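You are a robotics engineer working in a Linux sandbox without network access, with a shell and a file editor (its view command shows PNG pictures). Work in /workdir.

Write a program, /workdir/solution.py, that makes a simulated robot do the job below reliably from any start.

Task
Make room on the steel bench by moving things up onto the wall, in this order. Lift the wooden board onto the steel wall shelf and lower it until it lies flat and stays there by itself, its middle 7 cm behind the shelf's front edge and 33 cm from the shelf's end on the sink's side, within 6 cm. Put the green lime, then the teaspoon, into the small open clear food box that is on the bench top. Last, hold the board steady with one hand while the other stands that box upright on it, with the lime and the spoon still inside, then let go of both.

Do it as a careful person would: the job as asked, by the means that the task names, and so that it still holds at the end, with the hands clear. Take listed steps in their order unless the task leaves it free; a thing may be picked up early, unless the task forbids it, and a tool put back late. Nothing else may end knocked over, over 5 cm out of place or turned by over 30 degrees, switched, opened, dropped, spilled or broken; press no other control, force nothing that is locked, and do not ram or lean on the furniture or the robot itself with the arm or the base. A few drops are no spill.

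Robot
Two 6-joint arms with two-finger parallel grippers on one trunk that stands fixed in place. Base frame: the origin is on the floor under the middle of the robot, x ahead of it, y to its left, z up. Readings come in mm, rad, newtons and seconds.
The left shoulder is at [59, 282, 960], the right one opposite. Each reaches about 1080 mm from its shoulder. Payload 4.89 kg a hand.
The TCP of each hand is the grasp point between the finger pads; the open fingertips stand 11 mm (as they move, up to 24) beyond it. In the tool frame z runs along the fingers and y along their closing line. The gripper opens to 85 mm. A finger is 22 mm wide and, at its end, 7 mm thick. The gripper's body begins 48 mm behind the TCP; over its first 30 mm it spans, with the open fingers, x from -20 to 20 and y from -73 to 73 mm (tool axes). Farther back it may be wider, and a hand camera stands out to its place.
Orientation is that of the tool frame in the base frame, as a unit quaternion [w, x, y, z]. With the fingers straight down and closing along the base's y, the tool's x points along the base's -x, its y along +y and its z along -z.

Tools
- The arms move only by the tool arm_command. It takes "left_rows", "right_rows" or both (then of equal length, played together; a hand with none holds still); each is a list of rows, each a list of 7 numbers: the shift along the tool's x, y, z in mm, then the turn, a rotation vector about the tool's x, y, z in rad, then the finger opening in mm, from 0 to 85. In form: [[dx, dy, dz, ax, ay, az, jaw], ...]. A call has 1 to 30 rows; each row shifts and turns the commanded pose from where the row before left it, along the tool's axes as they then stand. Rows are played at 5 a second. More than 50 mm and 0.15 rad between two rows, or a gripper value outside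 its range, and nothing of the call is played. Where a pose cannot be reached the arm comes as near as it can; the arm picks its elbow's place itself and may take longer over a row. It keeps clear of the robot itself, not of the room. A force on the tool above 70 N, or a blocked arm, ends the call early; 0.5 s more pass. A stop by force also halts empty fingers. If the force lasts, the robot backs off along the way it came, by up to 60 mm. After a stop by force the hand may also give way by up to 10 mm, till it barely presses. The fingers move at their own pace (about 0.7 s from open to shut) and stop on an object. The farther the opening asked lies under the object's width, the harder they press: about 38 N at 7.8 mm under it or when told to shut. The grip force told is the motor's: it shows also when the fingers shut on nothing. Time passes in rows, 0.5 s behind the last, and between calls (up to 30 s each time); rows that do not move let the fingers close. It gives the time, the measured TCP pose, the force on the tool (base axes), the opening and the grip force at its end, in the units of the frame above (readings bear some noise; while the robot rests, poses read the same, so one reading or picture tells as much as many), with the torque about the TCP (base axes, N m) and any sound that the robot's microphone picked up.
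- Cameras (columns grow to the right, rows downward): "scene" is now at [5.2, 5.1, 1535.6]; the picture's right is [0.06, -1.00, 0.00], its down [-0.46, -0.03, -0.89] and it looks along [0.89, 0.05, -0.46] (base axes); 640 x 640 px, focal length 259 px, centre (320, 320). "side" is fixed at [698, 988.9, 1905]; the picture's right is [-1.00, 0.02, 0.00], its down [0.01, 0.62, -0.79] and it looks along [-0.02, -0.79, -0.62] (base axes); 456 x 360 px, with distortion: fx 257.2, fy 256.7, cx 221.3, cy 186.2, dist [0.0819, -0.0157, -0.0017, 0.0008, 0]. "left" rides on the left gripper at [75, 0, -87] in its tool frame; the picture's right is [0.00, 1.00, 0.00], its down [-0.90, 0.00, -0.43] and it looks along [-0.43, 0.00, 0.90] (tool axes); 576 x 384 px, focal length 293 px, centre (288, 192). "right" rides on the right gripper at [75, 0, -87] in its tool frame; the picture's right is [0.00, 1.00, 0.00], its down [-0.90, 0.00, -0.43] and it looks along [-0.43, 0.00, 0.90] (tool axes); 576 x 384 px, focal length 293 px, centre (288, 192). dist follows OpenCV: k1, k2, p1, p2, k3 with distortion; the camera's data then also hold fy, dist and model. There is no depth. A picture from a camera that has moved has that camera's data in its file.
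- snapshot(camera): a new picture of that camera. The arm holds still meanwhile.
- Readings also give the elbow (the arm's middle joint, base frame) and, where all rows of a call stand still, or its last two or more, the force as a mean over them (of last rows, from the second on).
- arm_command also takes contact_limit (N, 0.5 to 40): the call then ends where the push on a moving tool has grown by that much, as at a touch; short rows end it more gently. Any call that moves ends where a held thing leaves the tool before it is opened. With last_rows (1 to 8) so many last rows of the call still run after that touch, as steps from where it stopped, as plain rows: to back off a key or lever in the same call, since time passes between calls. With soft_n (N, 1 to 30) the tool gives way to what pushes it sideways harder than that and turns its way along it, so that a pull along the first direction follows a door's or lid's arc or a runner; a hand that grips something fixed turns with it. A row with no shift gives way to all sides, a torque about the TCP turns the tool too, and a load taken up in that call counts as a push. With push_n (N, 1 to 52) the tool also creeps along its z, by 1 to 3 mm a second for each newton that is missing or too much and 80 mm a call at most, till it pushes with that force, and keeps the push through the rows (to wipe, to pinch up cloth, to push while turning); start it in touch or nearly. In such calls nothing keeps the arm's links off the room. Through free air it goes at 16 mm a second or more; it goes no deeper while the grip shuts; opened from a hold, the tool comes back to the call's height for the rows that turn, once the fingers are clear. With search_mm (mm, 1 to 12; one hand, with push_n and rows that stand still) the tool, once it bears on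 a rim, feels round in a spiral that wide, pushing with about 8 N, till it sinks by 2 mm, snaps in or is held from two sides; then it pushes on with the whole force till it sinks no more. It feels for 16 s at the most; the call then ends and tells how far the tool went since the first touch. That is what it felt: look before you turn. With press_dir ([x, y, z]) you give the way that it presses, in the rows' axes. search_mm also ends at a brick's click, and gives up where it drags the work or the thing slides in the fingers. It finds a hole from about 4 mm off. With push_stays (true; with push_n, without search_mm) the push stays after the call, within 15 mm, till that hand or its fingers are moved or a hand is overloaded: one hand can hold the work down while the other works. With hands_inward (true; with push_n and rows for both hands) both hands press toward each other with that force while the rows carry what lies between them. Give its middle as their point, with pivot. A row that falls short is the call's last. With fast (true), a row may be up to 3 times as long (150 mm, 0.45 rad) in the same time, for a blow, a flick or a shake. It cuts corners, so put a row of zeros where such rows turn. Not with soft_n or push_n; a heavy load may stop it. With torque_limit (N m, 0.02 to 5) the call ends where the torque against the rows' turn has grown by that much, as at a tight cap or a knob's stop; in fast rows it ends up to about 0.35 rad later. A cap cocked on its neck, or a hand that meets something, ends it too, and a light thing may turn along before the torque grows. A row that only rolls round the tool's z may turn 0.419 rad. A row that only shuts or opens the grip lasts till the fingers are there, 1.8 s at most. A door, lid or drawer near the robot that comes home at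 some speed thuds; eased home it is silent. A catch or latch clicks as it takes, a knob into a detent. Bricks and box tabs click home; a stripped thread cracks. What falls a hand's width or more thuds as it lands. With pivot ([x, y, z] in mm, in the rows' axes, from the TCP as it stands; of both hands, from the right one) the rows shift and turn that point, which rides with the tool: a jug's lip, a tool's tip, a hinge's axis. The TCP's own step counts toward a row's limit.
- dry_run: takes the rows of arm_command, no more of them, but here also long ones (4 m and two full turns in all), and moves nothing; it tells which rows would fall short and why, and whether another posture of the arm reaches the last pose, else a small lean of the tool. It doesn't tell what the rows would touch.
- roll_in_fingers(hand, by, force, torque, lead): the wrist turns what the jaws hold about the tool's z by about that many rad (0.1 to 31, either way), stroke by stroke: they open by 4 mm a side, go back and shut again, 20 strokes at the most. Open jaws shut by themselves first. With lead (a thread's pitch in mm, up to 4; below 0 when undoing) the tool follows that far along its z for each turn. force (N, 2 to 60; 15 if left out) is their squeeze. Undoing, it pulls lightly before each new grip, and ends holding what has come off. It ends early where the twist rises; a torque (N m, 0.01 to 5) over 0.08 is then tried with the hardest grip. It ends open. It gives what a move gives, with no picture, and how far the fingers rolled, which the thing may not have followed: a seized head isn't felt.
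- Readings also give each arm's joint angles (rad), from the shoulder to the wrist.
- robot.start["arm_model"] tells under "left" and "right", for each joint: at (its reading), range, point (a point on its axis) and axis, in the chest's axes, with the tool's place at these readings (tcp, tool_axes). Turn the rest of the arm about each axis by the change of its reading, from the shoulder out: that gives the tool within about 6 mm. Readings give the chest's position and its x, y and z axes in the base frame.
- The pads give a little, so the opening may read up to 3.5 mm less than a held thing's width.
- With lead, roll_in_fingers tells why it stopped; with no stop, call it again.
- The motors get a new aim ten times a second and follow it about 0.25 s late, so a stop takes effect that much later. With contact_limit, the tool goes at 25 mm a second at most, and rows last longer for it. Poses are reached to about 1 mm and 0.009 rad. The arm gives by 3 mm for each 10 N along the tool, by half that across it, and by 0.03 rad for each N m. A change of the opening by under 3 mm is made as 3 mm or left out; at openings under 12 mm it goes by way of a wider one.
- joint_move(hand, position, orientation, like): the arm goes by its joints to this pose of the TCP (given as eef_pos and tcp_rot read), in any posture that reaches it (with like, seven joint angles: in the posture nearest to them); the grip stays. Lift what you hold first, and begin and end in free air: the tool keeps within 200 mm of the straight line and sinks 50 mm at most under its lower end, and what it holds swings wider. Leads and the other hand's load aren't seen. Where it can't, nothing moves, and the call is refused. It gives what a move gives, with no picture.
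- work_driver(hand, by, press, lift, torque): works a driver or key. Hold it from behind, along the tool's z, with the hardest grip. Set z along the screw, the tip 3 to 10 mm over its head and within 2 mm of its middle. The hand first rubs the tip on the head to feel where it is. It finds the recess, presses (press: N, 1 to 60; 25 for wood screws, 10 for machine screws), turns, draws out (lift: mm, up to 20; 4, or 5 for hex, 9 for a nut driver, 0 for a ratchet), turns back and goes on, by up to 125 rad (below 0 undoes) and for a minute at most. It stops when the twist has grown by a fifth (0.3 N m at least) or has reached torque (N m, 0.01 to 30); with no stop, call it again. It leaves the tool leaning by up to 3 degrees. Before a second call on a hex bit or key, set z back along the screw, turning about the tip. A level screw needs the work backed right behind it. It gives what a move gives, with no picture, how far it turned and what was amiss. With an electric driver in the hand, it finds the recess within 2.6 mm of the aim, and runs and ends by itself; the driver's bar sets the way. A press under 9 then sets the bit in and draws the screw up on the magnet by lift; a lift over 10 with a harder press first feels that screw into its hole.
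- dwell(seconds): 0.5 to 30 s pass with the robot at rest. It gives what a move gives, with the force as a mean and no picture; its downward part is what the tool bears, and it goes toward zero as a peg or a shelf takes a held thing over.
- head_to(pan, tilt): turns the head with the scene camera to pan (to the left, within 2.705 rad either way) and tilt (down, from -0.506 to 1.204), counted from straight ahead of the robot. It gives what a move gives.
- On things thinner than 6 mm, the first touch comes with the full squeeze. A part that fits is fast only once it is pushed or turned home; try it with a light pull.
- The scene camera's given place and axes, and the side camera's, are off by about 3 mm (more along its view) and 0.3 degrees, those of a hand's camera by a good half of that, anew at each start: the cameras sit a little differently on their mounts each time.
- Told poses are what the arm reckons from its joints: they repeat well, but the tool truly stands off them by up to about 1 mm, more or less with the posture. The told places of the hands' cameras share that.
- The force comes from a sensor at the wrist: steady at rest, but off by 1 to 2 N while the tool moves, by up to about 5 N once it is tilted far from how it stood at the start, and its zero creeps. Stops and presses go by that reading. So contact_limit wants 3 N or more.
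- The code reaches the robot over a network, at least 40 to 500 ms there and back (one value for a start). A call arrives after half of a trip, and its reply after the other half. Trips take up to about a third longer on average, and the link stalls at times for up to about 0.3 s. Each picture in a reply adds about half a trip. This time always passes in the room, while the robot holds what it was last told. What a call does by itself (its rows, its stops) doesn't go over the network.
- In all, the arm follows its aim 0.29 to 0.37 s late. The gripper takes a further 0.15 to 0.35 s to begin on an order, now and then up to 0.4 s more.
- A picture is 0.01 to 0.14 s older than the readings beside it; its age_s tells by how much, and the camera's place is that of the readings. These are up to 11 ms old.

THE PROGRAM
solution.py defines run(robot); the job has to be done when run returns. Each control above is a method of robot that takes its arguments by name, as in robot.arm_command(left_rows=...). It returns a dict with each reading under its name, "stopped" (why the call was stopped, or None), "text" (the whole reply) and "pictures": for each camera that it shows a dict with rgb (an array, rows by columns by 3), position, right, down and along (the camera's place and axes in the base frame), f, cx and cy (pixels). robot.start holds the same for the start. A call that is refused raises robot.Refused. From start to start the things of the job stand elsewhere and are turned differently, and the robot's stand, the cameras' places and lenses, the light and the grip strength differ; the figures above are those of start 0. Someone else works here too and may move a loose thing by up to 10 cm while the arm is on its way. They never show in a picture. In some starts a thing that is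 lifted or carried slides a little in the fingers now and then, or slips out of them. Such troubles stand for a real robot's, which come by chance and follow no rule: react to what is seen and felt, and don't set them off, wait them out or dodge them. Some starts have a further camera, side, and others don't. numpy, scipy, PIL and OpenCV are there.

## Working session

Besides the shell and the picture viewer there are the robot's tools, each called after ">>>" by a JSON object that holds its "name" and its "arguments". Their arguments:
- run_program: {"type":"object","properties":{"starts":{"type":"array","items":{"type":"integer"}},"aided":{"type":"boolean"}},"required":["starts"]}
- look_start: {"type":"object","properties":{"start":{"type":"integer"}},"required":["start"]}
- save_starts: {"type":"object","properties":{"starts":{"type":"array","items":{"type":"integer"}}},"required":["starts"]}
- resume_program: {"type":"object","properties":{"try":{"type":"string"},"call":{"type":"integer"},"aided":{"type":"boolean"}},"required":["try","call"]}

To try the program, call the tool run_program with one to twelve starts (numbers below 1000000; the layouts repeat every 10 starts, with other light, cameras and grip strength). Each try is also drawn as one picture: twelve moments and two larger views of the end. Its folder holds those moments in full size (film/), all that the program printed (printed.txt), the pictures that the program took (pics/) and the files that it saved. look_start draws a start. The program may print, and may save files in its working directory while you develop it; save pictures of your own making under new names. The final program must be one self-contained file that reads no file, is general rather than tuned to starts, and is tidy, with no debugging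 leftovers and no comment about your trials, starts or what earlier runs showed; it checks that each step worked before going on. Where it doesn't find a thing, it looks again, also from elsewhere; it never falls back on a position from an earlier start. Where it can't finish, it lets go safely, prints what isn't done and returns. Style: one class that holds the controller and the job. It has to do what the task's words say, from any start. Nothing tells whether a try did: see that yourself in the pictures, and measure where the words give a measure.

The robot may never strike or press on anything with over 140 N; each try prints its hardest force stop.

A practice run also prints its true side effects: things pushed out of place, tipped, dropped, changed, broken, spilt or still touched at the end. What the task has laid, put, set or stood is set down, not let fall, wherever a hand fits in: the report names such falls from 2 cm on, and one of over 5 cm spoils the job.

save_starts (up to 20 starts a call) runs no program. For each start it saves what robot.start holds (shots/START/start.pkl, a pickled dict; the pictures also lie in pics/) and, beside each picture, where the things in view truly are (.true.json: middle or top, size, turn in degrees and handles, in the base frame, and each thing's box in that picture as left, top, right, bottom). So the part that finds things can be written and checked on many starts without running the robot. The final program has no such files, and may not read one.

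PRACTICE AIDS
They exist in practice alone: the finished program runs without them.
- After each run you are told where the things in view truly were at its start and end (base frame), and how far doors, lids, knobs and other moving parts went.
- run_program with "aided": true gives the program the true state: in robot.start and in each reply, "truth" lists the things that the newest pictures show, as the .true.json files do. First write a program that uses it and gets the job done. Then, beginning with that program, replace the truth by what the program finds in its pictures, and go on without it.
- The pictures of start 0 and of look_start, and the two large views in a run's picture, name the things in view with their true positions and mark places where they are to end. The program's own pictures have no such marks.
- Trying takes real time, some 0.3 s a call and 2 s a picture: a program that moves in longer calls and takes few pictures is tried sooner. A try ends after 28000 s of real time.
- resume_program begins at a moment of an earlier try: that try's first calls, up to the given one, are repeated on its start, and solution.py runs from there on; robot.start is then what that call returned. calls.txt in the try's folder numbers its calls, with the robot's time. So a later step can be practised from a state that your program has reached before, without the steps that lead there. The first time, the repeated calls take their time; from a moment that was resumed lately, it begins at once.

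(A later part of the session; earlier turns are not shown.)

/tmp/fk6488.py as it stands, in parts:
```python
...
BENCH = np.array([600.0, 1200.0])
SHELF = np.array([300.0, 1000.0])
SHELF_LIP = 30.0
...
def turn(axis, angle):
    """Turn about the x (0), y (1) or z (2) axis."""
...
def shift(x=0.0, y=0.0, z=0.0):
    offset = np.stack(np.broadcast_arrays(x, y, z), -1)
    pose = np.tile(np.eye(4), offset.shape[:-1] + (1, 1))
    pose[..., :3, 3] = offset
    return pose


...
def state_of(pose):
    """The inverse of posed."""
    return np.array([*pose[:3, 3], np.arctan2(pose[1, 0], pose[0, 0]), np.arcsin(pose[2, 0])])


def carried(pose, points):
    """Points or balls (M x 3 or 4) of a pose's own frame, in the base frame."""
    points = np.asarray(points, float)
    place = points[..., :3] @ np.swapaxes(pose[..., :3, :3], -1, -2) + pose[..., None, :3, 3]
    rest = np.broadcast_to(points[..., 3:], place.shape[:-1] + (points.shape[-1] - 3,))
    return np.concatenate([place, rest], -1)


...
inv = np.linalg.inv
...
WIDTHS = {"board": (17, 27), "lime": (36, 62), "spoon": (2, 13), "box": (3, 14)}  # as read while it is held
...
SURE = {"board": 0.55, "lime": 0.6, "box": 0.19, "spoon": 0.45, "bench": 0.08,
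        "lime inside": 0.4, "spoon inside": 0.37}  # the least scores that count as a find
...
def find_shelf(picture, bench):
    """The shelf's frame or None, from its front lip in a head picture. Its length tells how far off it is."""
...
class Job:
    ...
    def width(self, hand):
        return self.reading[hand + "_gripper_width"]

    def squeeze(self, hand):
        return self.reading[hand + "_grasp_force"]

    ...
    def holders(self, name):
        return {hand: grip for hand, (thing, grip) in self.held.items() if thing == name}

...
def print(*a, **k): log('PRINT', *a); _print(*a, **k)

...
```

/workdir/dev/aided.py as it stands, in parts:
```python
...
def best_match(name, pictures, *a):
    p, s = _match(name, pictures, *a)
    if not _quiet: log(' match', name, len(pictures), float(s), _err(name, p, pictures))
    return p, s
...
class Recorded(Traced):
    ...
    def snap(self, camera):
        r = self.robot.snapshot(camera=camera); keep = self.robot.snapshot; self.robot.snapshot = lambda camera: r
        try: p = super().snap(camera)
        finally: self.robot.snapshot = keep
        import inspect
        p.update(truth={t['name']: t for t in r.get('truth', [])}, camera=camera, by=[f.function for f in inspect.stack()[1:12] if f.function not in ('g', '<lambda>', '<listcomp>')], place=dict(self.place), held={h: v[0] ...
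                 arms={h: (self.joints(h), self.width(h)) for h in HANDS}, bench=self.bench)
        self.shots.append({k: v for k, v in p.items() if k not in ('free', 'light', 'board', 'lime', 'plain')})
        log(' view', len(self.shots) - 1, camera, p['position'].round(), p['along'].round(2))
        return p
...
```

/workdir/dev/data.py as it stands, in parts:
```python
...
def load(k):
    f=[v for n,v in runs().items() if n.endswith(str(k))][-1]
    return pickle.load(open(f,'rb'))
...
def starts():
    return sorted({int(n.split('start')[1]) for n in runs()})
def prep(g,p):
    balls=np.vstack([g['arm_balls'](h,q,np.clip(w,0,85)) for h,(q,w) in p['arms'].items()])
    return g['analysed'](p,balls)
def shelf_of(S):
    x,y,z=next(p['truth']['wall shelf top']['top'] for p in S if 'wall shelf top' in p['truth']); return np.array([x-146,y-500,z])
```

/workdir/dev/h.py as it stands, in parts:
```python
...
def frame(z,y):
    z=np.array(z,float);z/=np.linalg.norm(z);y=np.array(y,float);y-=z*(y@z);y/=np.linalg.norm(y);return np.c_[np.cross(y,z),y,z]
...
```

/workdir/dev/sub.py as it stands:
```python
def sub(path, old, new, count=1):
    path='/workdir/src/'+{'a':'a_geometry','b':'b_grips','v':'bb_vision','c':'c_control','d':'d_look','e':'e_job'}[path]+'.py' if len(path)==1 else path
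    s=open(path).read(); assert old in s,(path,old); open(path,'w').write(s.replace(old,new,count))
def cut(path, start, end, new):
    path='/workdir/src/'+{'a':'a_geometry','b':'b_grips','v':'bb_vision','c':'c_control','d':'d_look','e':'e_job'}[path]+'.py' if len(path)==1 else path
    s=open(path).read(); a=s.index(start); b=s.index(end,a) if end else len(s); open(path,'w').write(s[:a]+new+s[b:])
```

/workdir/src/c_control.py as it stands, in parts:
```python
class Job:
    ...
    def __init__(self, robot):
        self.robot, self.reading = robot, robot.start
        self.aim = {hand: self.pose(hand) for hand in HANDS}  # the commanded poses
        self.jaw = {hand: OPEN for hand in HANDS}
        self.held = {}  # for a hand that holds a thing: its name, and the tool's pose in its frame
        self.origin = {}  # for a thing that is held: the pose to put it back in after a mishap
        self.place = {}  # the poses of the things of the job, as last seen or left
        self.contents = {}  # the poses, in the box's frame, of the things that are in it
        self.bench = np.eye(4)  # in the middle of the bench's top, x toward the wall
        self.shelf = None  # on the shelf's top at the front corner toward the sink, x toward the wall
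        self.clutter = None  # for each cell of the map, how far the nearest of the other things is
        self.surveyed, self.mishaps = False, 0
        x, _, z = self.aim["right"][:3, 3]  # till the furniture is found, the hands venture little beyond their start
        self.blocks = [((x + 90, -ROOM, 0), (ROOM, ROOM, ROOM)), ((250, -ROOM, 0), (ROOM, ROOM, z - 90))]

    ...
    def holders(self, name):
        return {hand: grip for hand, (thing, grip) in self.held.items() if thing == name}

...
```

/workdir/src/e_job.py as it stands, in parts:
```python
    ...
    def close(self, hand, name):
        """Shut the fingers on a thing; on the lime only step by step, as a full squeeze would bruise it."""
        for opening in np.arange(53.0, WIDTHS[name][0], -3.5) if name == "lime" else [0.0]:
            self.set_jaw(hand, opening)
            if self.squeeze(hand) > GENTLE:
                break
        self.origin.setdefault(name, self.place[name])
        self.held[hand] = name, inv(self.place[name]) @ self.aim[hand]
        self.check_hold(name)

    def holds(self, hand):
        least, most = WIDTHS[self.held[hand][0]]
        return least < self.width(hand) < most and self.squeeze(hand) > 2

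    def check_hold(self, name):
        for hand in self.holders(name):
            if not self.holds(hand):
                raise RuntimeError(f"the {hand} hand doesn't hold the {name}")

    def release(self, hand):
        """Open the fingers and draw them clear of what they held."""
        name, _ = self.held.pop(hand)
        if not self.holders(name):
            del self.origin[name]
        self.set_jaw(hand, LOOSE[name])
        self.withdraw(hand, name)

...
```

```bash
cd /workdir; cat src/bb_vision.py; cat dev/fake.py; cat dev/fakes; cat dev/sub.py; cat dev/build.py; cat dev/replay.py; cat dev/lg; ls runs | tail -30
```

```text
# ---------------------------------------------------------------- pictures

SURE = {"board": 0.55, "lime": 0.6, "box": 0.19, "spoon": 0.45, "bench": 0.08,
        "lime inside": 0.4, "spoon inside": 0.37}  # the least scores that count as a find


def project(picture, points):
    """The columns, rows and depths of points."""
    offset = points - picture["position"]
    depth = offset @ picture["along"]
    scale = picture["f"] / np.maximum(depth, 1)
    return (picture["cx"] - 0.5 + scale * (offset @ picture["right"]),
            picture["cy"] - 0.5 + scale * (offset @ picture["down"]), depth)


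def rays_through(picture, mask):
    """Unit vectors from the camera through the pixels of a mask."""
    rays = picture["f"] * picture["along"] + np.outer(columns + 0.5 - picture["cx"], picture["right"]) \
        + np.outer(rows + 0.5 - picture["cy"], picture["down"])
    return rays / np.linalg.norm(rays, axis=1, keepdims=True)


def sampled(image, columns, rows):
    return cv2.remap(image.astype("f4"), columns.astype("f4"), rows.astype("f4"), cv2.INTER_LINEAR)


def grown(mask, radius):
    disk = cv2.getStructuringElement(cv2.MORPH_ELLIPSE, (2 * int(radius) + 1,) * 2)
    return cv2.dilate(mask.astype("u1"), disk) > 0


def unhidden(picture, balls):
    """A mask of the pixels that the balls don't cover."""
    mask = np.zeros(picture["rgb"].shape[:2], np.uint8)
    mask[2:-12, 2:-2] = 1
    around = np.array(list(itertools.product((-1, 0, 1), repeat=3)))
    around = around / np.maximum(np.linalg.norm(around, axis=1, keepdims=True), 1)
    for *centre, radius in balls:
        columns, rows, depths = project(picture, centre + (1.1 * radius + 4) * around)
        if depths.min() > 5:
            cv2.fillConvexPoly(mask, cv2.convexHull(np.c_[columns, rows].astype(np.int32)), 0)
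    return mask > 0


def analysed(picture, balls):
    """A picture with its log brightness and masks: free of the robot, the board, the lime, free of strong colour."""
    free = unhidden(picture, balls)
    levels = np.log(cv2.blur(picture["rgb"].astype("f4"), (3, 3)) + 8)
    red, blue = levels[..., 0] - levels[..., 1], levels[..., 2] - levels[..., 1]
    grey = (np.abs(red) < 0.14) & (np.abs(blue + 0.12) < 0.2)
    red, blue = red - np.median(red[grey]), blue - np.median(blue[grey])
    wood = (red > 0.09) & (blue < -0.6 * red) & (blue > -2.2 * red)
    green = (blue < -0.22) & (red < -0.03 - 0.06 * blue)
    return dict(picture, free=free, light=np.log(picture["rgb"].mean(-1, dtype="f4") + 10),
                board=ndimage.binary_fill_holes(wood) & free, lime=ndimage.binary_fill_holes(green) & free,
                plain=free & ~grown((np.hypot(red, blue) > 0.2) & ~wood, 2))


# ---------------------------------------------------------------- finding the board and the lime by their colours

def passes_by(name, pose, picture, rays):
    """How far rays pass outside the board's or the lime's outline; below zero they hit it."""
    half = SIZES[name] / 2
    origin = (picture["position"] - pose[:3, 3]) @ pose[:3, :3] - (0, 0, half[2])
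    rays = rays @ pose[:3, :3]
    if name == "board":
        normals = np.cross(rays[:, None], np.eye(3))
        return ((np.abs(normals @ origin) - np.abs(normals) @ half) / (np.linalg.norm(normals, axis=-1) + 1e-9)).max(-1)
    rays = rays / half
    return half[1] * (np.linalg.norm(np.cross(rays, origin / half), axis=-1) / np.linalg.norm(rays, axis=-1) - 1)


def blob_poses(name, pictures, height):
    """Rough poses for the largest patches of a thing's colour, were it lying at this height."""
    size = SIZES[name]
    found = []
    for picture in pictures:
        _, labels, stats, _ = cv2.connectedComponentsWithStats(picture[name].astype("u1"))
        for label in 1 + np.argsort(-stats[1:, cv2.CC_STAT_AREA])[:3]:
            rays = rays_through(picture, labels == label)
            lengths = (height + size[2] / 2 - picture["position"][2]) / rays[:, 2]
            if len(rays) > 25 and 0 < lengths.min() and lengths.max() < 1600:
                points = (picture["position"] + lengths[:, None] * rays)[:, :2]
                middle, (a, b), angle = cv2.minAreaRect(points.astype("f4"))
                yaw = wrapped(np.radians(angle) + np.pi / 2 * (b > a), np.pi)
                found.append((abs(np.log((a * b + 1) / (size[0] * size[1]))), posed([*middle, height, yaw])))
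    return [pose for misfit, pose in sorted(found, key=lambda pair: pair[0])[:4] if misfit < 1.6]


def fit_outline(name, pictures, start, doubt):
    """The pose near start in which a thing's outline best fits its colour's, and how well it then covers that.

    doubt is how far off the start's height may be.
    """
    def trust(picture):
        return 1 / (1.5 + 0.004 * np.linalg.norm(picture["position"] - start[:3, 3]))

    def misfits(state):
        return np.concatenate([(state - first) / (40, 40, 40, 0.3)] + [
            trust(picture) * passes_by(name, posed(state), picture, rays) for picture, rays in near])

    outlines = []
    for picture in pictures:
        rays = rays_through(picture, picture[name] & grown(~picture[name], 1) & ~grown(~picture["free"], 2))
        outlines.append((picture, rays[::1 + len(rays) // 200]))
    state = first = state_of(start)[:4]
    free = np.array([ROOM, ROOM, doubt, np.pi])
    for reach in (60, 20, 6):
        near = [(picture, rays[np.abs(passes_by(name, posed(state), picture, rays)) < reach])
                for picture, rays in outlines]
        state = optimize.least_squares(misfits, state, bounds=(first - free, first + free), loss="cauchy",
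                                       f_scale=reach / 12, x_scale=(1, 1, 1, 0.01), max_nfev=20).x
    both = either = 0
    for picture in pictures:
        grid = np.zeros_like(picture["free"])
        grid[::3, ::3] = picture["free"][::3, ::3]
        rays = rays_through(picture, grid)
        passes = np.where(rays @ (state[:3] - picture["position"]) > 0, passes_by(name, posed(state), picture, rays), ROOM)
        both += (picture[name][grid] & (passes < 0)).sum()
        either += (picture[name][grid] & (passes < 40) | (passes < 0)).sum()
    return posed(state), both / (either + 3)


def best_fit(name, pictures, near, doubt):
    """The best fit of the board or the lime, from the pose near or from any patch of its colour; and its score."""
    starts = [near] + blob_poses(name, pictures, near[2, 3])
    return max((fit_outline(name, pictures, start, doubt) for start in starts), key=lambda fit: fit[1])


# ---------------------------------------------------------------- finding flat outlines by their edges

# For each outline: its size, the width and the least slope of its edges, and how much it glitters inside.
OUTLINES = {"box": (BOX[:2], 2.8, 0.025, 0), "spoon": (SPOON[:2], 3.0, 0.07, 1.0),
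            "bench": (BENCH, 3.0, 0.15, 0), "shelf": (np.array([SHELF[1], SHELF_LIP]), 3.0, 0.05, 0)}
SPARSE = np.outer(*[np.arange(9) % 4 == 0] * 2)  # the neighbours that tell the slope of smooth shading


def slopes(image):
    return [cv2.Sobel(image, cv2.CV_32F, 1 - axis, axis) / 8 for axis in (0, 1)]


def edges_of(x, y, faint):
    """From slopes: how clear each edge is, from 0 to 1, times the cosine and the sine of twice its angle, and 1."""
    return np.dstack([x * x - y * y, 2 * x * y, x * x + y * y]) / (x * x + y * y + np.float32(faint ** 2))[..., None]


def plane_grid(half, cell):
    columns, rows = np.ceil(np.array(half) / cell).astype(int)
    y, x = cell * np.mgrid[-rows:rows + 1, -columns:columns + 1]
    return np.stack([x, y, 0 * x], -1)


def edges_in_plane(pictures, frame, half, cell, faint):
    """The mean of the pictures' edges over a rectangle in a frame's x-y plane, weighted by how well they show it."""
    points = carried(frame, plane_grid(half, cell))
    layers, weights = np.zeros(points.shape, "f4"), np.zeros(points.shape[:2] + (1,), "f4")
    for picture in pictures:
        columns, rows, depths = project(picture, points)
        height = abs((picture["position"] - frame[:3, 3]) @ frame[:3, 2]) + 1
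        blur = np.clip(0.4 * cell * picture["f"] / max(np.abs(depths).min(), height), 0.5, 4)
        seen = (sampled(picture["plain"], columns, rows) > 0.99) & (depths > 30)
        pixel = np.abs(depths) * np.linalg.norm(points - picture["position"], axis=-1) / (picture["f"] * height)
        weight = (~grown(~seen, 1) / (1 + (pixel / (1.2 * cell)) ** 4))[..., None]
        if weight.max() < 0.02:
            continue
        blue = np.log(picture["rgb"] @ np.float32((0, 0.2, 0.8)) + 10)  # the clear box shows best in blue
        light = sampled(cv2.GaussianBlur(blue, None, blur), columns, rows)
        sharp = [slope - ndimage.median_filter(slope, footprint=SPARSE) for slope in slopes(light)]
        layers += weight * edges_of(*sharp, faint)
        weights += weight
    return layers / np.maximum(weights, 0.2)


def outline_distance(name, points):
    """The distance of points from the middle of a flat outline's edges, above zero on the side that is bare."""
    x, y, _ = np.moveaxis(points, -1, 0)
    if name == "box":
        return outside_rim(points) + BOX_FLANGE / 2
    if name == "spoon":
        handle = np.hypot(x - np.clip(x, -66, 30), y) - np.interp(x, (-66, 30), (3.5, 1.5))
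        return np.minimum(handle, 13 * (np.hypot((x - 48) / 21, y / 13) - 1))
    half = OUTLINES[name][0] / 2
    return block_distance(points[..., :2], -half, half) * (-1 if name == "bench" else 1)


def best_match(name, pictures, frame, half, yaws, cell, allowed=None):
    """The pose in a frame's x-y plane, up to half off its origin, in which an outline best fits, and its score.

    allowed tells at which points edges count.
    """
    size, width, faint, glitter = OUTLINES[name]
    reach = (np.abs(turn(2, yaws)[:, :2, :2]) @ size).max(0) / 2 + 6 * width
    layers = edges_in_plane(pictures, frame, reach + half, cell, faint)
    if allowed is not None:
        layers[~allowed(carried(frame, plane_grid(reach + half, cell)))] = 0
    scores = []
    for yaw in yaws:
        distance = outline_distance(name, plane_grid(reach, cell) @ turn(2, yaw)[:3, :3]).astype("f4")
        on = np.exp(-0.5 * (distance / width) ** 2)
        beside = np.exp(-0.5 * (distance / width - 3.8) ** 2)
        kernel = edges_of(*slopes(distance), 0.1 * cell) * (on - 0.5 * beside)[..., None]
        kernel[..., 2] = glitter * (distance < width / 2) - (0.3 + glitter / 2) * beside
        scores.append(cv2.matchTemplate(layers, kernel / on.sum(), cv2.TM_CCORR))
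    scores = np.array(scores)
    k, row, column = np.unravel_index(scores.argmax(), scores.shape)
    y, x = cell * (np.array([row, column]) - (np.array(scores.shape[1:]) - 1) / 2)
    return frame @ shift(x, y) @ turn(2, yaws[k]), scores.max()


def spoon_in(box, pictures):
    """The best match of the spoon as it may lie or lean in the box, and its score."""
    end, slope = choices((0, np.pi), (0.15, 0.35, 0.55))
    frames = box @ turn(2, end) @ shift(z=5 + 65 * np.sin(slope)) @ turn(1, slope)
    pose, score = max((best_match("spoon", pictures, frame, (20, 22), np.linspace(-0.4, 0.4, 9), 2.5)
                       for frame in frames), key=lambda match: match[1])
    return pose @ shift(z=-SPOON[2] / 2), score


def find_shelf(picture, bench):
    """The shelf's frame or None, from its front lip in a head picture. Its length tells how far off it is."""
    upright = turn(2, np.pi / 2) @ turn(0, np.pi / 2)
    lip, score = best_match("shelf", [picture], bench @ shift(z=450) @ upright, (400, 200), np.zeros(1), 3)
    along = np.arange(-SHELF[1] / 2 - 120, SHELF[1] / 2 + 121, 2)
    level = -edges_in_plane([picture], lip, (along[-1], SHELF_LIP / 2 + 6), 2, 0.04)[..., 0].mean(0)
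    steps = ndimage.gaussian_filter1d(np.clip(level, 0, 0.2), 6, order=1)
    start, end = along[steps[:120].argmax()], along[steps[-120:].argmin() - 120]
    corner = picture["position"] + ((lip @ shift(start))[:3, 3] - picture["position"]) * SHELF[1] / (end - start)
    found = score > 0.2 and min(steps[:120].max(), -steps[-120:].min()) > 0.003
    return shift(*(corner - bench[:3, 3] + (0, 0, SHELF_LIP / 2))) @ bench if found else None


# ---------------------------------------------------------------- mapping whatever else stands on the bench

CELL, MAP_CORNER, MAP_CELLS = 10.0, np.array([-320.0, -700.0, 5.0]), (60, 141, 48)  # in the bench's frame
SPECK = 130  # sightings of its cells beyond the second; a cluster with fewer is a chance crossing of rays


def busy_pixels(picture, bench):
    """Masks of the dark, speckled or coloured pixels, and of the pixels that tell whether something stands there."""
    light = np.where(picture["free"], cv2.GaussianBlur(picture["light"], None, 0.8), 0)
    dark = cv2.morphologyEx(light, cv2.MORPH_BLACKHAT, np.ones((45, 45))) > 0.55
    grain = cv2.cornerMinEigenVal(cv2.GaussianBlur(picture["light"], None, 0.6), 5)
    speckled = ~grown((grain < max(10 * np.median(grain), 8e-4)) | picture["board"], 4)
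    busy = ~grown(~grown((dark | speckled | ~picture["plain"]) & picture["free"], 7), 4)
    origin, rays = carried(inv(bench), [picture["position"]])[0], rays_through(picture, busy) @ bench[:3, :3]
    lengths = np.minimum((BENCH[0] / 2 - origin[0]) / np.maximum(rays[:, 0], 1e-6),
                         origin[2] / np.maximum(-rays[:, 2], 1e-6))
    telling = picture["free"].copy()
    telling[busy] &= (origin[:2] + lengths[:, None] * rays[:, :2] > -BENCH / 2).all(-1)  # not the floor or the sink
    return busy, telling


def map_clutter(pictures, bench, places):
    """For each cell of the map, how far it is from anything that stands on the bench, but for these things.

    A cell is filled if it shows as busy in nearly all pictures and no better cell accounts for that.
    Clear parts don't show, so all that lies under a filled cell counts as filled.
    """
    cells = MAP_CORNER + CELL * np.indices(MAP_CELLS).reshape(3, -1, MAP_CELLS[2]).transpose(1, 2, 0)
    points = carried(bench, cells)
    hits, misses, pixels = [], 0, []
    for picture in pictures:
        busy, telling = busy_pixels(picture, bench)
        columns, rows, depths = project(picture, points)
        shown = (sampled(telling, columns, rows) > 0.99) & (depths > 120)
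        hits.append(shown & (sampled(busy, columns, rows) > 0.5))
        misses += shown & ~hits[-1]
        pixels.append(np.where(shown, rows // 6 * 200 + columns // 6, 0).astype(int))
    seen = np.sum(hits, 0)
    merit = np.where((seen >= 3) & (misses <= 0.2 * seen), seen - 3 * misses, 0)
    wins = 0
    for hit, pixel in zip(hits, pixels):
        best = np.zeros(pixel.max() + 1, int)
        np.maximum.at(best, pixel[hit], merit[hit])
        wins += hit & (merit >= best[pixel] - 1)
    filled = (merit > 0) & (wins >= 0.5 * seen) & (40 < cells[..., 2]) & (cells[..., 2] < 420)
    for name, pose in places.items():
        filled &= thing_distance(name, carried(inv(pose), points)) > 35
    labels, _ = ndimage.label(filled.reshape(MAP_CELLS))
    solid = (labels > 0) & (np.bincount(labels.ravel(), seen.ravel() - 2) > SPECK)[labels]
    filled = np.logical_or.accumulate(solid[..., ::-1], -1)[..., ::-1]
    return CELL * (ndimage.distance_transform_edt(~filled) - 0.8) if filled.any() else np.full(MAP_CELLS, ROOM)
"""Kinematic stand-in for the robot, to try the planners offline."""
import sys,pickle,os,subprocess,time
os.chdir('/workdir'); subprocess.run([sys.executable,'dev/build.py','Recorded',f'/tmp/fk{os.getpid()}.py'])
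exec(open(f'/tmp/fk{os.getpid()}.py').read())
class Fake:
    class Refused(Exception): pass
    def __init__(s,n,jitter=None):
        d=pickle.load(open(f'/workdir/shots/{n}/start.pkl','rb')); s.r={k:v for k,v in d.items() if k!='pictures'}
        s.truth=list(pickle.load(open(f'/workdir/runs/006_start{100+n%10}/data.pkl','rb'))['truth'].values())
        s.n=n%10; s.r['truth']=s.truth; s.start=dict(s.r); s.q={h:np.delete(d[h+'_joint angles'],2) for h in HANDS}; s.T={h:tool_pose(h,s.q[h]) for h in HANDS}; s.job=None
    def arm_command(s,contact_limit=None,push_n=None,**rows):
        import inspect
        s.r['stopped']='touch' if contact_limit==4 and any(f.function=='touch_board' for f in inspect.stack()) else None
        if s.r['stopped']: rows={k:[[0,0,0,0,0,0,R[0][6]],[*(s.T[k.split('_')[0]][:3,:3].T@(0,0,-20)),0,0,0,R[0][6]]] for k,R in rows.items()}
        for k,R in rows.items():
            h=k.split('_')[0]; assert len(R)<=30
            for r in R:
                assert np.linalg.norm(r[:3])<=50 and np.linalg.norm(r[3:6])<=0.15,r
                st=shift(*r[:3]); st[:3,:3]=Rotation.from_rotvec(r[3:6]).as_matrix(); s.T[h]=s.T[h]@st
                globals()["STRAIGHT"]=0; c=[joints_for(h,s.T[h],f) for f in (False,True)]; globals()["STRAIGHT"]=0.22; q=min(c,key=lambda q:np.nan_to_num(np.abs(q-s.q[h]).max(),nan=9))
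                if not np.abs(q-s.q[h]).max()<0.45: log('JUMP',h,q,s.q[h])
                s.q[h]=q
            s.r[h+'_eef_pos']=s.T[h][:3,3].round(1).tolist(); s.r[h+'_tcp_rot']=np.roll(Rotation.from_matrix(s.T[h][:3,:3]).as_quat(),1).round(4).tolist()
            s.r[h+'_joint angles']=np.insert(s.q[h],2,0).tolist(); s.r[h+'_gripper_width']=r[6]
        s.r['clock']=round(s.r['clock']+0.2*len(R)+0.7,1)
        return dict(s.r)
    def joint_move(s,hand,position,orientation,like):
        s.q[hand]=np.delete(like,2); s.T[hand]=tool_pose(hand,s.q[hand]); s.r[hand+'_eef_pos']=position; s.r[hand+'_tcp_rot']=orientation; s.r[hand+'_joint angles']=like
        return dict(s.r)
    def head_to(s,pan,tilt): return dict(s.r)
class Off(Traced):
    def holds(s,h): return True
    def squeeze(s,h): return 20
    def snap(s,c):
        if c!='scene': T=s.pose(c)@SIGHT; log('view',c,(T[:3,3]-s.bench[:3,3]).round(),T[:3,2])
        return {'truth':{t['name']:t for t in s.robot.truth}}
    def see(s,n,pictures,near=None):
        if pictures and n not in s.place: s.place[n]=true_pose(n,pictures)
        return bool(pictures)
    def still_there(s,n,h): return True
    def see_inside(s,names):
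        s.close_views(s.place['box'])
        for n in names:
            if n in s.place and outside_rim((inv(s.place['box'])@s.place[n])[:3,3])<0: s.contents[n]=inv(s.place['box'])@s.place.pop(n)
    def find_furniture(s):
        p=[s.snap('scene')]; x,y,z=p[0]['truth']['wall shelf top']['top']; s.shelf=shift(x-146,y-500,z); s.bench=shift(x-146,y,900)
        s.place['board']=s.aligned('board',true_pose('board',p)); G=globals()
        G['best_fit']=lambda *a:(s.place['board'],1); G['best_match']=lambda *a:(s.bench,1); G['find_shelf']=lambda *a:s.shelf
        G['map_clutter']=lambda *a,**k:np.load(f'/tmp/clutter{s.robot.n}.npy')
        return p
    def survey(s):
        super().survey()
        if SEED:
            rng=np.random.default_rng(SEED)
            for n in ('board','lime','spoon','box'):
                for _ in range(50):
                    p=shift(*rng.uniform(-70,70,2))@s.place[n]@turn(2,rng.uniform(-3,3)*(0.07 if n=='board' else 1))
                    g=np.array(s.surroundings(carried(p,thing_balls(n)),n)[len(s.blocks):])
                    loc=(inv(s.bench)@p)[:2,3]
                    if g.min()>25 and loc[0]>-230 and abs(loc[1])<540: s.place[n]=p; break
if __name__=='__main__':
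    os.makedirs(f'/tmp/fake/{os.getpid()}',exist_ok=True); os.chdir(f'/tmp/fake/{os.getpid()}')
    SEED=int(os.environ.get('SEED',0))
    for n in map(int,sys.argv[1:]):
        _LOG.clear(); t=time.time(); r=Fake(n); j=Off(r)
        try: j.run(); res='ok'
        except RuntimeError as e: res='FAIL '+str(e)
        os.replace('log.txt',f'../log{n}.txt')
        print(n,res,'clock',r.r['clock'],'cpu',round(time.time()-t,1),'takes',sum(l.startswith('take ') for l in _LOG),'mishaps',j.mishaps, 'views',sum(l.startswith('view') for l in _LOG),'jumps',sum('JUMP' in l for l in _LOG),'missed',sum('MISSED' in l for l in _LOG),flush=True)
#!/bin/bash
cd /workdir; export OMP_NUM_THREADS=1
python dev/fake.py 0 1 2 3 4 > /tmp/o1.txt 2>&1 & python dev/fake.py 5 6 7 8 9 > /tmp/o2.txt 2>&1; wait; cat /tmp/o1.txt /tmp/o2.txt
def sub(path, old, new, count=1):
    path='/workdir/src/'+{'a':'a_geometry','b':'b_grips','v':'bb_vision','c':'c_control','d':'d_look','e':'e_job'}[path]+'.py' if len(path)==1 else path
    s=open(path).read(); assert old in s,(path,old); open(path,'w').write(s.replace(old,new,count))
def cut(path, start, end, new):
    path='/workdir/src/'+{'a':'a_geometry','b':'b_grips','v':'bb_vision','c':'c_control','d':'d_look','e':'e_job'}[path]+'.py' if len(path)==1 else path
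    s=open(path).read(); a=s.index(start); b=s.index(end,a) if end else len(s); open(path,'w').write(s[:a]+new+s[b:])
import sys,glob
mode=sys.argv[1]
s=''.join(open(f).read() for f in sorted(glob.glob('/workdir/src/*.py')))
if mode!='final': s+=open('/workdir/dev/aided.py').read()+f'\nDEV = {mode}\n'
open(sys.argv[2] if len(sys.argv)>2 else '/workdir/solution.py','w').write(s)
import sys,time; sys.path.insert(0,'/workdir/dev')
from data import *
g=src(); globals().update({k:v for k,v in g.items() if not k.startswith('__')})
np.set_printoptions(suppress=True,precision=2,linewidth=200)
def job_at(S,k,clutter=True):
    p=S[k]; j=Job.__new__(Job); j.reading={}; j.held={}; j.origin={}; j.contents={}; j.mishaps=0
    for h,(q,w) in p['arms'].items(): j.reading[h+'_joint angles']=np.insert(q,2,0); j.reading[h+'_gripper_width']=w
    j.jaw={h:85. for h in HANDS}; j.place=dict(p['place']); j.bench=p['bench']; j.shelf=shift(*shelf_of(S)); j.furnish(); j.clutter=None
    if clutter:
        V=[prep(g,x) for x in S if 'survey' in x['by']]; j.clutter=map_clutter(V,j.bench,S[len(V)]['place'])
    return j
#!/bin/bash
# compact view of a run's log
sed 's/right/R/g; s/left/L/g; s/\. / /g; s/  */ /g; s/: the force on the tool changed.*as the tool got/ CONTACT/; s/ q\[[^]]*\]//g' "$@" | cut -c1-260
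015_start112
016_start111
016_start112
016_start114
016_start115
016_start117
016_start118
017_start122
017_start129
018_start122
019_start130
019_start131
019_start132
019_start133
019_start134
019_start135
019_start136
019_start137
019_start138
019_start139
020_start140
020_start141
020_start142
020_start143
020_start144
020_start145
020_start146
020_start147
020_start148
020_start152
```

```bash
cd /workdir; cat dev/data.py; grep -n "stand_box" runs/020_start144/log.txt | head; awk '/^stand_box/{f=1} f{print; n++} n>75{exit}' runs/020_start144/log.txt | dev/lg | cut -c1-220
```

```text
import pickle,glob,numpy as np,cv2,os
def runs():
    d={}
    for f in sorted(glob.glob('/workdir/runs/*/shots.pkl')):
        if int(f.split('/')[3][:3])>=13: d[f.split('/')[3]]=f
    return d
def load(k):
    f=[v for n,v in runs().items() if n.endswith(str(k))][-1]
    return pickle.load(open(f,'rb'))
def sheet(ims,path='/tmp/a.png',cols=3,w=400):
    ims=[cv2.resize(i if i.ndim==3 else np.dstack([i]*3),(w,int(w*i.shape[0]/i.shape[1])),interpolation=cv2.INTER_AREA) for i in ims]
    h=max(i.shape[0] for i in ims); ims=[np.pad(i,((0,h-i.shape[0]),(0,2),(0,0))) for i in ims]
    ims+= [np.zeros_like(ims[0])]*(-len(ims)%cols)
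    cv2.imwrite(path,np.vstack([np.hstack(ims[k:k+cols]) for k in range(0,len(ims),cols)])[...,::-1])
def src():
    g={}
    exec(''.join(open(f).read() for f in sorted(glob.glob('/workdir/src/*.py'))),g); return g
TRUE = {'board': 'wooden board', 'lime': 'lime', 'box': 'food box', 'spoon': 'teaspoon'}
def truth(g,name,p):
    t=p['truth'].get(TRUE[name])
    if t is None: return None
    size={'board':g['BOARD'],'lime':g['LIME'],'box':g['BOX'],'spoon':g['SPOON']}[name]
    yaw=np.radians(t['yaw'])
    if name=='board': yaw=g['wrapped'](yaw,np.pi)
    rise=-np.radians(t['tilt']) if name=='board' and t['tilt']>5 else 0
    return g['posed']([*t['centre'],yaw,rise])@g['shift'](z=-size[2]/2)
def starts():
    return sorted({int(n.split('start')[1]) for n in runs()})
def prep(g,p):
    balls=np.vstack([g['arm_balls'](h,q,np.clip(w,0,85)) for h,(q,w) in p['arms'].items()])
    return g['analysed'](p,balls)
def shelf_of(S):
    x,y,z=next(p['truth']['wall shelf top']['top'] for p in S if 'wall shelf top' in p['truth']); return np.array([x-146,y-500,z])
291:stand_box
stand_box
ready_box
 plan box 63.46 R False grip [-36 -42 59.] z [ 0.43 0.13 -0.89] x [-0.9 0.07 -0.43] goal [ 587.83 -144.54 1429.89 -0.01 0 ] cpu 0.43
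 plan box 63.46 R False grip [-36 -42 59.] z [ 0.43 0.13 -0.89] x [-0.9 0.07 -0.43] goal [ 587.83 -144.54 1429.89 -0.01 0 ] cpu 0.4
 pinch L 6.6 False [-118.02 103.07 11 ] z [ 0.48 -0.88 0 ] x [-0.88 -0.48 0 ]
pinch L [-118.02 103.07 11 -2.64 0 ]
 t611.0 n19 R p[ 370 -240 1060.] F[0.7, 2.7, 1.7] M[-0.41, 0.02, 0.2] w85.1 g0.1
 t614.7 n15 R p[ 356 -514 1243.] F[-0.3, 0.9, -0.1] M[-0.11, -0.05, 0.01] w85.1 g0.1
 t617.1 n6 L p[ 358 513 1243.] F[0.3, 0.5, 1.1] M[-0.04, 0.05, -0.01] w51.8 g0.2
 t621.8 n13 L p[ 522 469 1374.] F[-0.4, -0.2, 2.5] M[-0.01, 0.21, 0.07] w51.8 g0.1
 t627.7 n26 L p[ 425 132 1692.] F[0.7, -3.3, 5.7] M[0.42, 0.52, 0.25] w51.8 g0.1
 t630.9 n13 L p[ 531 71 1442.] F[0.7, -3.1, 5.5] M[0.69, 0.42, 0.14] w51.8 g0.1
 t632.2 n3 L p[ 526 56 1419.] F[0.9, -3.0, 5.6] M[0.7, 0.39, 0.09] w51.8 g0.0
 t633.3 n2 L p[ 525 56 1419.] F[0.7, -3.1, 5.6] M[0.71, 0.4, 0.12] w51.8 g0.1
 t636.8 n10 L p[ 556 -2 1419.] F[0.8, -2.6, 5.4] M[0.68, 0.38, 0.07] w51.8 g0.0
still_there board L
 view 40 L [ 449 40 1419.] [ 0.81 -0.59 0 ]
 view 41 scene [ 6 -14 1564.] [ 0.97 -0.15 -0.18]
 fit board 2 0.93 err [ 2 -1 -1 1]
close L board
 t642.2 n6 L p[ 556 -1 1421.] F[1.7, -3.1, 9.2] M[0.78, 0.41, 0.11] w22.1 g20.7
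take box
 plan box 63.46 R False grip [-36 -42 59.] z [ 0.43 0.13 -0.89] x [-0.9 0.07 -0.43] goal [ 587.83 -144.54 1429.89 -0.01 0 ] cpu 0.37
 t645.2 n6 R p[ 356 -514 1242.] F[-0.1, 0.6, 0.3] M[-0.08, -0.01, 0.03] w30.1 g0.0
 t651.1 n26 R p[ 498 -99 1045.] F[-0.5, 0.2, 1.5] M[-0.05, -0.03, -0.02] w30.1 g0.1
 t652.2 n2 R p[ 498 -99 1045.] F[-0.3, 0.0, 1.7] M[-0.04, 0.01, -0.01] w30.1 g0.0
 t654.9 n8 R p[ 499 -100 1001.] F[-0.3, 0.5, 1.8] M[-0.09, 0.04, -0.01] w30.1 g0.0
still_there box R
 view 42 R [ 407 -154 1046.] [ 0.65 0.43 -0.62]
 match box 1 0.21 err [-4 -9 0 -3]
 t658.3 n8 R p[ 498 -100 955.] F[-0.5, 0.3, 1.6] M[-0.09, -0.01, -0.01] w30.1 g0.1
still_there box R
 view 43 R [ 407 -154 1001.] [ 0.65 0.43 -0.63]
 match box 1 0.15 err [ 71 -58 0 1]
 t661.2 n7 R p[ 499 -101 1046.] F[-0.4, 0.2, 0.6] M[-0.02, -0.03, -0.01] w30.1 g0.0
locate box
 t664.6 n6 R p[ 499 -101 1045.] F[-0.3, 0.4, 0.5] M[-0.05, -0.03, -0.01] w85.1 g0.1
 t666.7 n7 R p[ 482 -47 1094.] F[-0.3, -0.1, 0.3] M[0.03, -0.07, 0.0] w85.1 g0.0
 view 44 R [ 394 -58 1166.] [ 0.57 0.06 -0.82]
 t669.3 n7 R p[ 488 -60 1094.] F[-0.3, 0.9, 0.8] M[-0.13, -0.03, -0.02] w85.1 g0.1
 view 45 R [ 415 -111 1167.] [ 0.47 0.33 -0.82]
 match box 2 0.59 err [-1 -2 0 1]
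 plan box 63.7 R False grip [-36 -42 59.] z [ 0.43 0.13 -0.89] x [-0.9 0.07 -0.43] goal [ 587.83 -144.54 1429.89 -0.01 0 ] cpu 0.39
 t673.1 n6 R p[ 488 -60 1094.] F[-0.6, 1.0, 0.6] M[-0.15, -0.08, -0.02] w29.4 g0.0
 t675.0 n6 R p[ 501 -98 1049.] F[-0.6, 0.7, 1.7] M[-0.11, 0.0, -0.03] w29.4 g0.1
 t676.1 n2 R p[ 501 -98 1048.] F[-0.3, 0.7, 1.9] M[-0.13, 0.03, -0.02] w29.4 g0.1
 t678.8 n8 R p[ 502 -98 1003.] F[-0.3, 0.5, 1.8] M[-0.12, 0.04, -0.02] w29.4 g0.1
 t681.5 n8 R p[501 -98 958.] F[-0.5, 0.8, 1.6] M[-0.15, 0.0, -0.03] w29.4 g0.0
close R box
 t683.7 n6 R p[501 -99 959.] F[-0.1, 0.3, 1.6] M[-0.16, 0.02, -0.03] w7.0 g20.9
 t685.6 n6 R p[502 -99 983.] F[-0.9, 0.3, -1.0] M[-0.14, -0.07, -0.04] w7.0 g21.4
carry box [ 587.83 -144.54 1454.89 -0.01 0 ]
 t698.2 n34 R p[ 388 -423 1451.] F[-0.8, -0.7, -1.8] M[0.05, -0.07, 0.03] w9.3 g20.0
 t701.4 n13 R p[ 483 -329 1506.] F[-0.5, -1.5, -1.5] M[0.18, -0.02, 0.09] w9.3 g20.9
 t705.6 n17 SHORT R p[ 537 -190 1538.] F[-10.8, -14.0, 57.0] M[-0.62, 0.26, -0.26] w14.7 g20.9
PRINT Mishap: the box was not carried all the way.
let_go
release R
 t707.6 n6 R p[ 549 -185 1518.] F[0.0, -2.9, 8.1] M[0.09, 0.01, 0.02] w40.0 g5.4
 t709.5 n4 SHORT stopped in row 4 (R hand): the held thing L the tool; the commanded pose is now the measured one R p[ 550 -184 1540.] F[0.1, -0.2, 1.6] M[0.02, 0.05, 0.0] w21.8 g0.0
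release L
 t711.9 n6 L p[ 556 1 1421.] F[0.6, -3.0, 5.5] M[0.69, 0.38, 0.11] w51.5 g0.0
 t713.8 n6 L p[ 525 58 1420.] F[1.0, -2.9, 4.9] M[0.6, 0.33, 0.04] w51.5 g0.0
take_stock
locate board
 t718.9 n15 L p[ 554 151 1530.] F[0.3, -2.9, 5.4] M[0.37, 0.66, 0.37] w51.5 g0.1
 t721.1 n8 L p[ 564 250 1491.] F[0.1, -2.2, 4.7] M[0.27, 0.63, 0.36] w51.5 g0.1
 t723.6 n9 L p[ 530 368 1393.] F[-0.5, -1.1, 3.5] M[0.11, 0.34, 0.16] w51.5 g0.1
 t727.7 n17 L p[ 356 514 1243.] F[0.1, 0.6, 0.9] M[-0.07, 0.02, -0.01] w51.5 g0.0
 t730.5 n6 R p[ 550 -184 1540.] F[0.0, -0.3, 0.5] M[0.04, 0.01, 0.01] w85.1 g0.0
make_room R
 t732.5 n6 R p[ 536 -200 1525.] F[0.2, -0.4, 0.8] M[0.07, 0.06, 0.04] w85.1 g0.1
 t737.4 n21 R p[ 558 -127 1560.] F[-0.4, -1.4, 0.9] M[0.16, 0.01, 0.11] w85.1 g0.1
 view 46 R [ 504 -65 1639.] [ 0.58 -0.31 -0.75]
 t744.0 n28 R p[ 591 -184 1563.] F[-0.5, 0.4, 1.6] M[-0.11, 0.04, -0.04] w85.1 g0.0
 view 47 R [ 508 -263 1579.] [ 0.67 0.63 -0.39]
```

```bash
cd /workdir; python - <<'E'
import json,glob
f=sorted(glob.glob('shots/0/*.true.json')+glob.glob('shots/0/pics/*.true.json'))
print(f)
d=json.load(open(f[0]))
print(json.dumps(d)[:2500])
E
for s in 140 141 143 145 146 147 148 152; do echo $s; awk '/^stand_box/{f=1} f' runs/020_start$s/log.txt | grep "plan box" | tail -1 | cut -c1-200; done
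```

```text
['shots/0/pics/000_left.true.json', 'shots/0/pics/000_right.true.json', 'shots/0/pics/000_scene.true.json', 'shots/0/pics/000_side.true.json']
{"time_s": 0.0, "things": [{"name": "wooden board", "centre": [660.0, -167.0, 911.0], "size": [360.0, 250.0, 22.0], "yaw": 180.0, "tilt": 0, "foot_top_z": [900.0, 922.0], "box": [0, 86, 112, 297]}, {"name": "wall shelf top", "top": [996.0, 20.0, 1410.0], "size": [992.0, 288.0], "yaw": -90.0}, {"name": "lime", "centre": [663.0, -390.0, 923.0], "size": [59.0, 48.0, 46.0], "yaw": -137.0, "tilt": 0, "foot_top_z": [900.0, 946.0]}, {"name": "food box", "centre": [675.0, 69.0, 930.0], "size": [162.0, 90.0, 61.0], "yaw": -30.0, "tilt": 0, "foot_top_z": [900.0, 961.0], "box": [99, 172, 190, 270]}, {"name": "teaspoon", "centre": [651.0, 523.0, 907.0], "size": [140.0, 29.0, 14.0], "yaw": -11.0, "tilt": 0, "foot_top_z": [900.0, 914.0], "handles": [[632.0, 526.0, 907.0]], "box": [422, 160, 461, 240]}, {"name": "board", "top": [660.0, -167.0, 922.0], "size": [331.0, 225.0], "yaw": 180.0}, {"name": "blender speed dial", "centre": [805.0, 470.0, 985.0], "handles": [[806.0, 470.0, 985.0]], "moves": "turns", "axis": [1.0, 0.0, -0.06], "pivot": [817.0, 470.0, 984.0], "now": 0.0, "shut_open": [0.0, 120.0], "box": [396, 305, 410, 327]}, {"name": "blender lid", "centre": [898.0, 470.0, 1262.0], "size": [148.0, 144.0, 39.0], "yaw": -90.0, "tilt": 0, "foot_top_z": [1243.0, 1282.0], "handles": [[898.0, 470.0, 1276.0]]}, {"name": "blender jug", "centre": [898.0, 445.0, 1153.0], "size": [190.0, 136.0, 205.0], "yaw": -90.0, "tilt": 0, "foot_top_z": [1050.0, 1255.0], "handles": [[898.0, 362.0, 1177.0]], "box": [385, 371, 435, 384]}]}
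140
 plan box 82.84 right False grip [36. 42. 59.] z [-0.87 -0.07 -0.49] x [-0.5   0.13  0.86] goal [ 859.79 -158.31 1429.5    -3.13    0.  ] cpu 0.32
141
 plan box 50.63 right False grip [-18.  42.  59.] z [-0.68 -0.11 -0.72] x [-0.73  0.1   0.67] goal [ 637.69 -104.61 1430.61    2.74    0.  ] cpu 0.31
143
 plan box 99.37 right False grip [-36. -42.  59.] z [-0.68  0.11 -0.72] x [-0.73 -0.1   0.67] goal [ 639.1   -84.37 1430.44   -1.96    0.  ] cpu 0.34
145
 plan box 65.61 right False grip [-36. -42.  59.] z [ 0.43  0.13 -0.89] x [-0.9   0.07 -0.43] goal [ 590.65 -143.32 1429.85   -0.      0.  ] cpu 0.41
146
 plan box 103.37 right False grip [-18. -42.  59.] z [-0.87  0.07 -0.49] x [-0.5  -0.13  0.86] goal [ 734.84 -113.33 1431.31   -1.95    0.  ] cpu 0.38
147
 plan box 93.87 right False grip [36. 42. 59.] z [ 0.68 -0.11 -0.72] x [0.73 0.1  0.67] goal [ 648.78 -116.76 1429.86    1.17    0.  ] cpu 0.35
148
 plan box 108.49 right False grip [-36. -42.  59.] z [ 0.68  0.11 -0.72] x [-0.73  0.1  -0.67] goal [ 693.79 -118.98 1431.09    0.01    0.  ] cpu 0.33
152
 plan box 47.31 right False grip [-36. -42.  59.] z [ 0.43  0.13 -0.89] x [-0.9   0.07 -0.43] goal [ 586.44 -134.57 1430.12    0.01    0.  ] cpu 0.35
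```

```bash
cd /workdir; cp -r src /tmp/src_b020; for s in 140 141 143 145 146 147 148 152 130 131 132 133; do f=$(ls runs/*start$s/log.txt | tail -1); echo -n "$s: "; grep -A2 "^close .* \(lime\|box\|spoon\)" $f | python -c "
import sys,re,numpy as np
L=sys.stdin.read().split('\n'); out=[]
for i,l in enumerate(L):
    if l.startswith('close'):
        try:
            F=[eval(re.search(r'F(\[[^]]*\])',x).group(1))[2] for x in L[i+1:i+3]]; out.append(l.split()[2]+' %.1f'%(F[0]-F[1])+' g'+L[i+2].split(' g')[-1])
        except Exception as e: pass
print(out)"; done; cat runs/020_start145/printed.txt; ls runs/020_start145
```

```text
140: ['lime 0.2 g0.1', 'spoon 1.2 g38.5', 'spoon 0.9 g38.1', 'box 4.5 g38.4']
141: ['lime 0.4 g0.1', 'spoon 0.9 g42.2', 'box 3.2 g43.8']
143: ['box 1.2 g31.7', 'lime 0.4 g0.1', 'spoon 0.7 g31.1', 'box 2.3 g31.8']
145: ['box 1.4 g29.9', 'lime 0.2 g0.2', 'spoon 0.4 g29.4', 'spoon 1.2 g27.8', 'spoon 0.7 g28.6', 'box 2.2 g30.2']
146: ['box 1.0 g37.9', 'lime 0.1 g0.1', 'spoon 1.6 g36.8', 'box 2.7 g37.8']
147: ['box 1.4 g18.9', 'lime 0.2 g0.0', 'spoon 0.4 g18.2', 'box 1.4 g19.7']
148: ['box 1.4 g37.5', 'lime -0.1 g0.1', 'spoon 0.0 g37.2', 'box 2.6 g37.5']
152: ['box 1.6 g38.8', 'lime 0.3 g0.1', 'spoon 0.5 g37.1', 'box 2.1 g38.2']
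130: ['lime -0.2 g0.0', 'spoon 0.2 g29.7', 'box 5.0 g29.9']
131: []
132: []
133: []
Mishap: the spoon was not carried all the way.
Mishap: the spoon was not carried all the way.
Done.
calls.txt
film
film.png
log.txt
pics
printed.txt
shots.pkl
solution.py
```

```bash
cd /workdir; python - <<'E'
exec(open('dev/sub.py').read())
# shelf
cut('v','def find_shelf(','\n\n# ---------------------------------------------------------------- mapping','''def find_shelf(picture, bench):
    """The shelf's frame or None, from its front lip in a head picture. It hangs on the wall behind the bench."""
    front = bench @ shift(BENCH[0] / 2 - SHELF[0], 0, 450) @ turn(2, np.pi / 2) @ turn(0, np.pi / 2)
    lip, score = best_match("shelf", [picture], front, (400, 200), np.zeros(1), 3)
    corner = carried(lip, [(-SHELF[1] / 2, SHELF_LIP / 2, 0)])[0]
    return shift(*(corner - bench[:3, 3])) @ bench if score > SURE["shelf"] else None
''')
sub('v','"bench": 0.08,\n        "lime inside"','"bench": 0.08, "shelf": 0.32,\n        "lime inside"')
# grips follow from the commanded poses
sub('c','self.held = {}  # for a hand that holds a thing: its name, and the tool\'s pose in its frame','self.held = {}  # for a hand that holds a thing: its name')
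sub('c','''        return {hand: grip for hand, (thing, grip) in self.held.items() if thing == name}''',
'''        """For each hand that holds a thing, the tool's pose in the thing's frame."""
        return {hand: inv(self.place[name]) @ self.aim[hand] for hand in self.held if self.held[hand] == name}''')
sub('e','self.held[hand] = name, inv(self.place[name]) @ self.aim[hand]','self.held[hand] = name')
sub('e','name, _ = self.held.pop(hand)','name = self.held.pop(hand)')
cut('e','    def holds(self, hand):','    def release(','''    def holds(self, hand):
        return self.width(hand) > WIDTHS[self.held[hand]][0] and self.squeeze(hand) > 2

    def check_hold(self, name):
        for hand in self.holders(name):
            if not self.holds(hand) or self.width(hand) > WIDTHS[name][1]:
                raise RuntimeError(f"the {hand} hand hasn't got a good hold of the {name}")

''')
sub('/workdir/dev/aided.py',"held={h: v[0] for h, v in self.held.items()}","held=dict(self.held)")
E
grep -n "self.held\[" src/*.py; grep -n "place\[" src/e_job.py | grep " = "
cat > /tmp/t.py <<'E'
exec(open('/workdir/dev/replay.py').read())
for n in starts():
    S=load(n)
    try: t=shelf_of(S)
    except StopIteration: continue
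    heads=[p for p in S if p['camera']=='scene' and 'find_furniture' in p['by']]
    later=[p for p in S if 'survey' not in p['by']]
    if not heads or not later: continue
    p=prep(g,heads[-1]); b=later[0]['bench']
    front = b @ shift(0, 0, 450) @ turn(2, np.pi / 2) @ turn(0, np.pi / 2)
    _,s=best_match("shelf", [p], front, (400, 200), np.zeros(1), 3)
    sh=find_shelf(p,b); print(n,len(heads),round(float(s),2),None if sh is None else (sh[:3,3]-t).round(),np.degrees(state_of(b)[3]).round(2))
E
python /tmp/t.py
```

```text
src/c_control.py:45:        return {hand: inv(self.place[name]) @ self.aim[hand] for hand in self.held if self.held[hand] == name}
src/e_job.py:11:        self.held[hand] = name
src/e_job.py:15:        return self.width(hand) > WIDTHS[self.held[hand]][0] and self.squeeze(hand) > 2
55:            poses = self.place[name] @ grips
80:            expected = self.place[name]
114:        self.place[name] = goal
132:            self.place[name] = origin
162:            pose = self.place["board"] @ grip
194:        touch = shift(z=-HOVER) @ self.place["board"] @ hover
200:        self.place["board"] = shift(z=self.aim[hand][2, 3] - touch[2, 3]) @ self.place["board"]
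205:        y = state_of(inv(self.bench) @ self.place["board"])[1] + np.array([0, 30, -30, 60, -60, 90, -90, 120, -120])
215:        self.place["board"] = goal
220:        front, side = self.plan_lift(self.place["board"])
222:        flat, (before, resting) = self.place["board"], self.landing()
245:            self.shelf[2, 3] = (self.place["board"] @ shift(-BOARD[0] / 2))[2, 3]
246:        self.place["board"] = self.board_goal()
251:        angle = np.clip(-state_of(self.place["board"])[4], 0, TIP)
268:            stops = np.array([self.place["board"], self.board_goal()])
281:            away = np.sign(self.place["box"][:2, 0] @ (self.place["box"][:2, 3] - ARM_BASE[:2]))
285:        poses = self.place["box"] @ turn(2, end) @ shift(along, across, height) @ turn(2, yaw) @ turn(1, slope) \
288:        costs = 2 * (poses[:, 2, 3] - self.place["box"][2, 3]) + 4 * np.clip(6 - gaps[:, len(self.blocks):], 0, 6).sum(-1)
301:            inside = inv(self.place["box"]) @ goal
305:            goal = self.place["box"] @ inside
315:        goals = self.place["board"] @ shift(x, y, BOARD[2]) @ turn(2, yaw)
321:        kept, self.place["box"] = self.place["box"], box
325:        self.place["box"] = kept
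351:        partner = joints_for("right", np.array([self.place["box"], goal]) @ grip, flipped)
122 1 0.45 [-12.  13.   5.] 0.0
129 1 0.5 [-6. -8.  2.] -0.23
130 1 0.55 [ 3. -1.  3.] 0.23
132 1 0.44 [-3.  6. -2.] -0.23
134 1 0.42 [ 0. -1. -5.] 0.0
135 1 0.5 [-3.  2.  5.] -0.0
137 1 0.45 [-2.  7. -4.] 0.0
139 1 0.51 [-3.  4. -7.] 0.0
140 1 0.44 [-2.  4.  0.] 0.0
141 1 0.45 [-4. 10. -1.] -0.46
142 2 0.42 [-1. -3. -1.] 0.0
143 1 0.43 [-6.  4. -1.] -0.23
144 1 0.47 [-1. -4. -4.] 0.0
145 1 0.42 [-4. -4.  2.] 0.0
146 1 0.47 [-4. -2. -0.] -0.23
147 1 0.49 [-2. -7.  6.] 0.23
148 1 0.4 [-3.  0. -4.] 0.0
152 1 0.43 [-2.  2. -1.] -0.0
```

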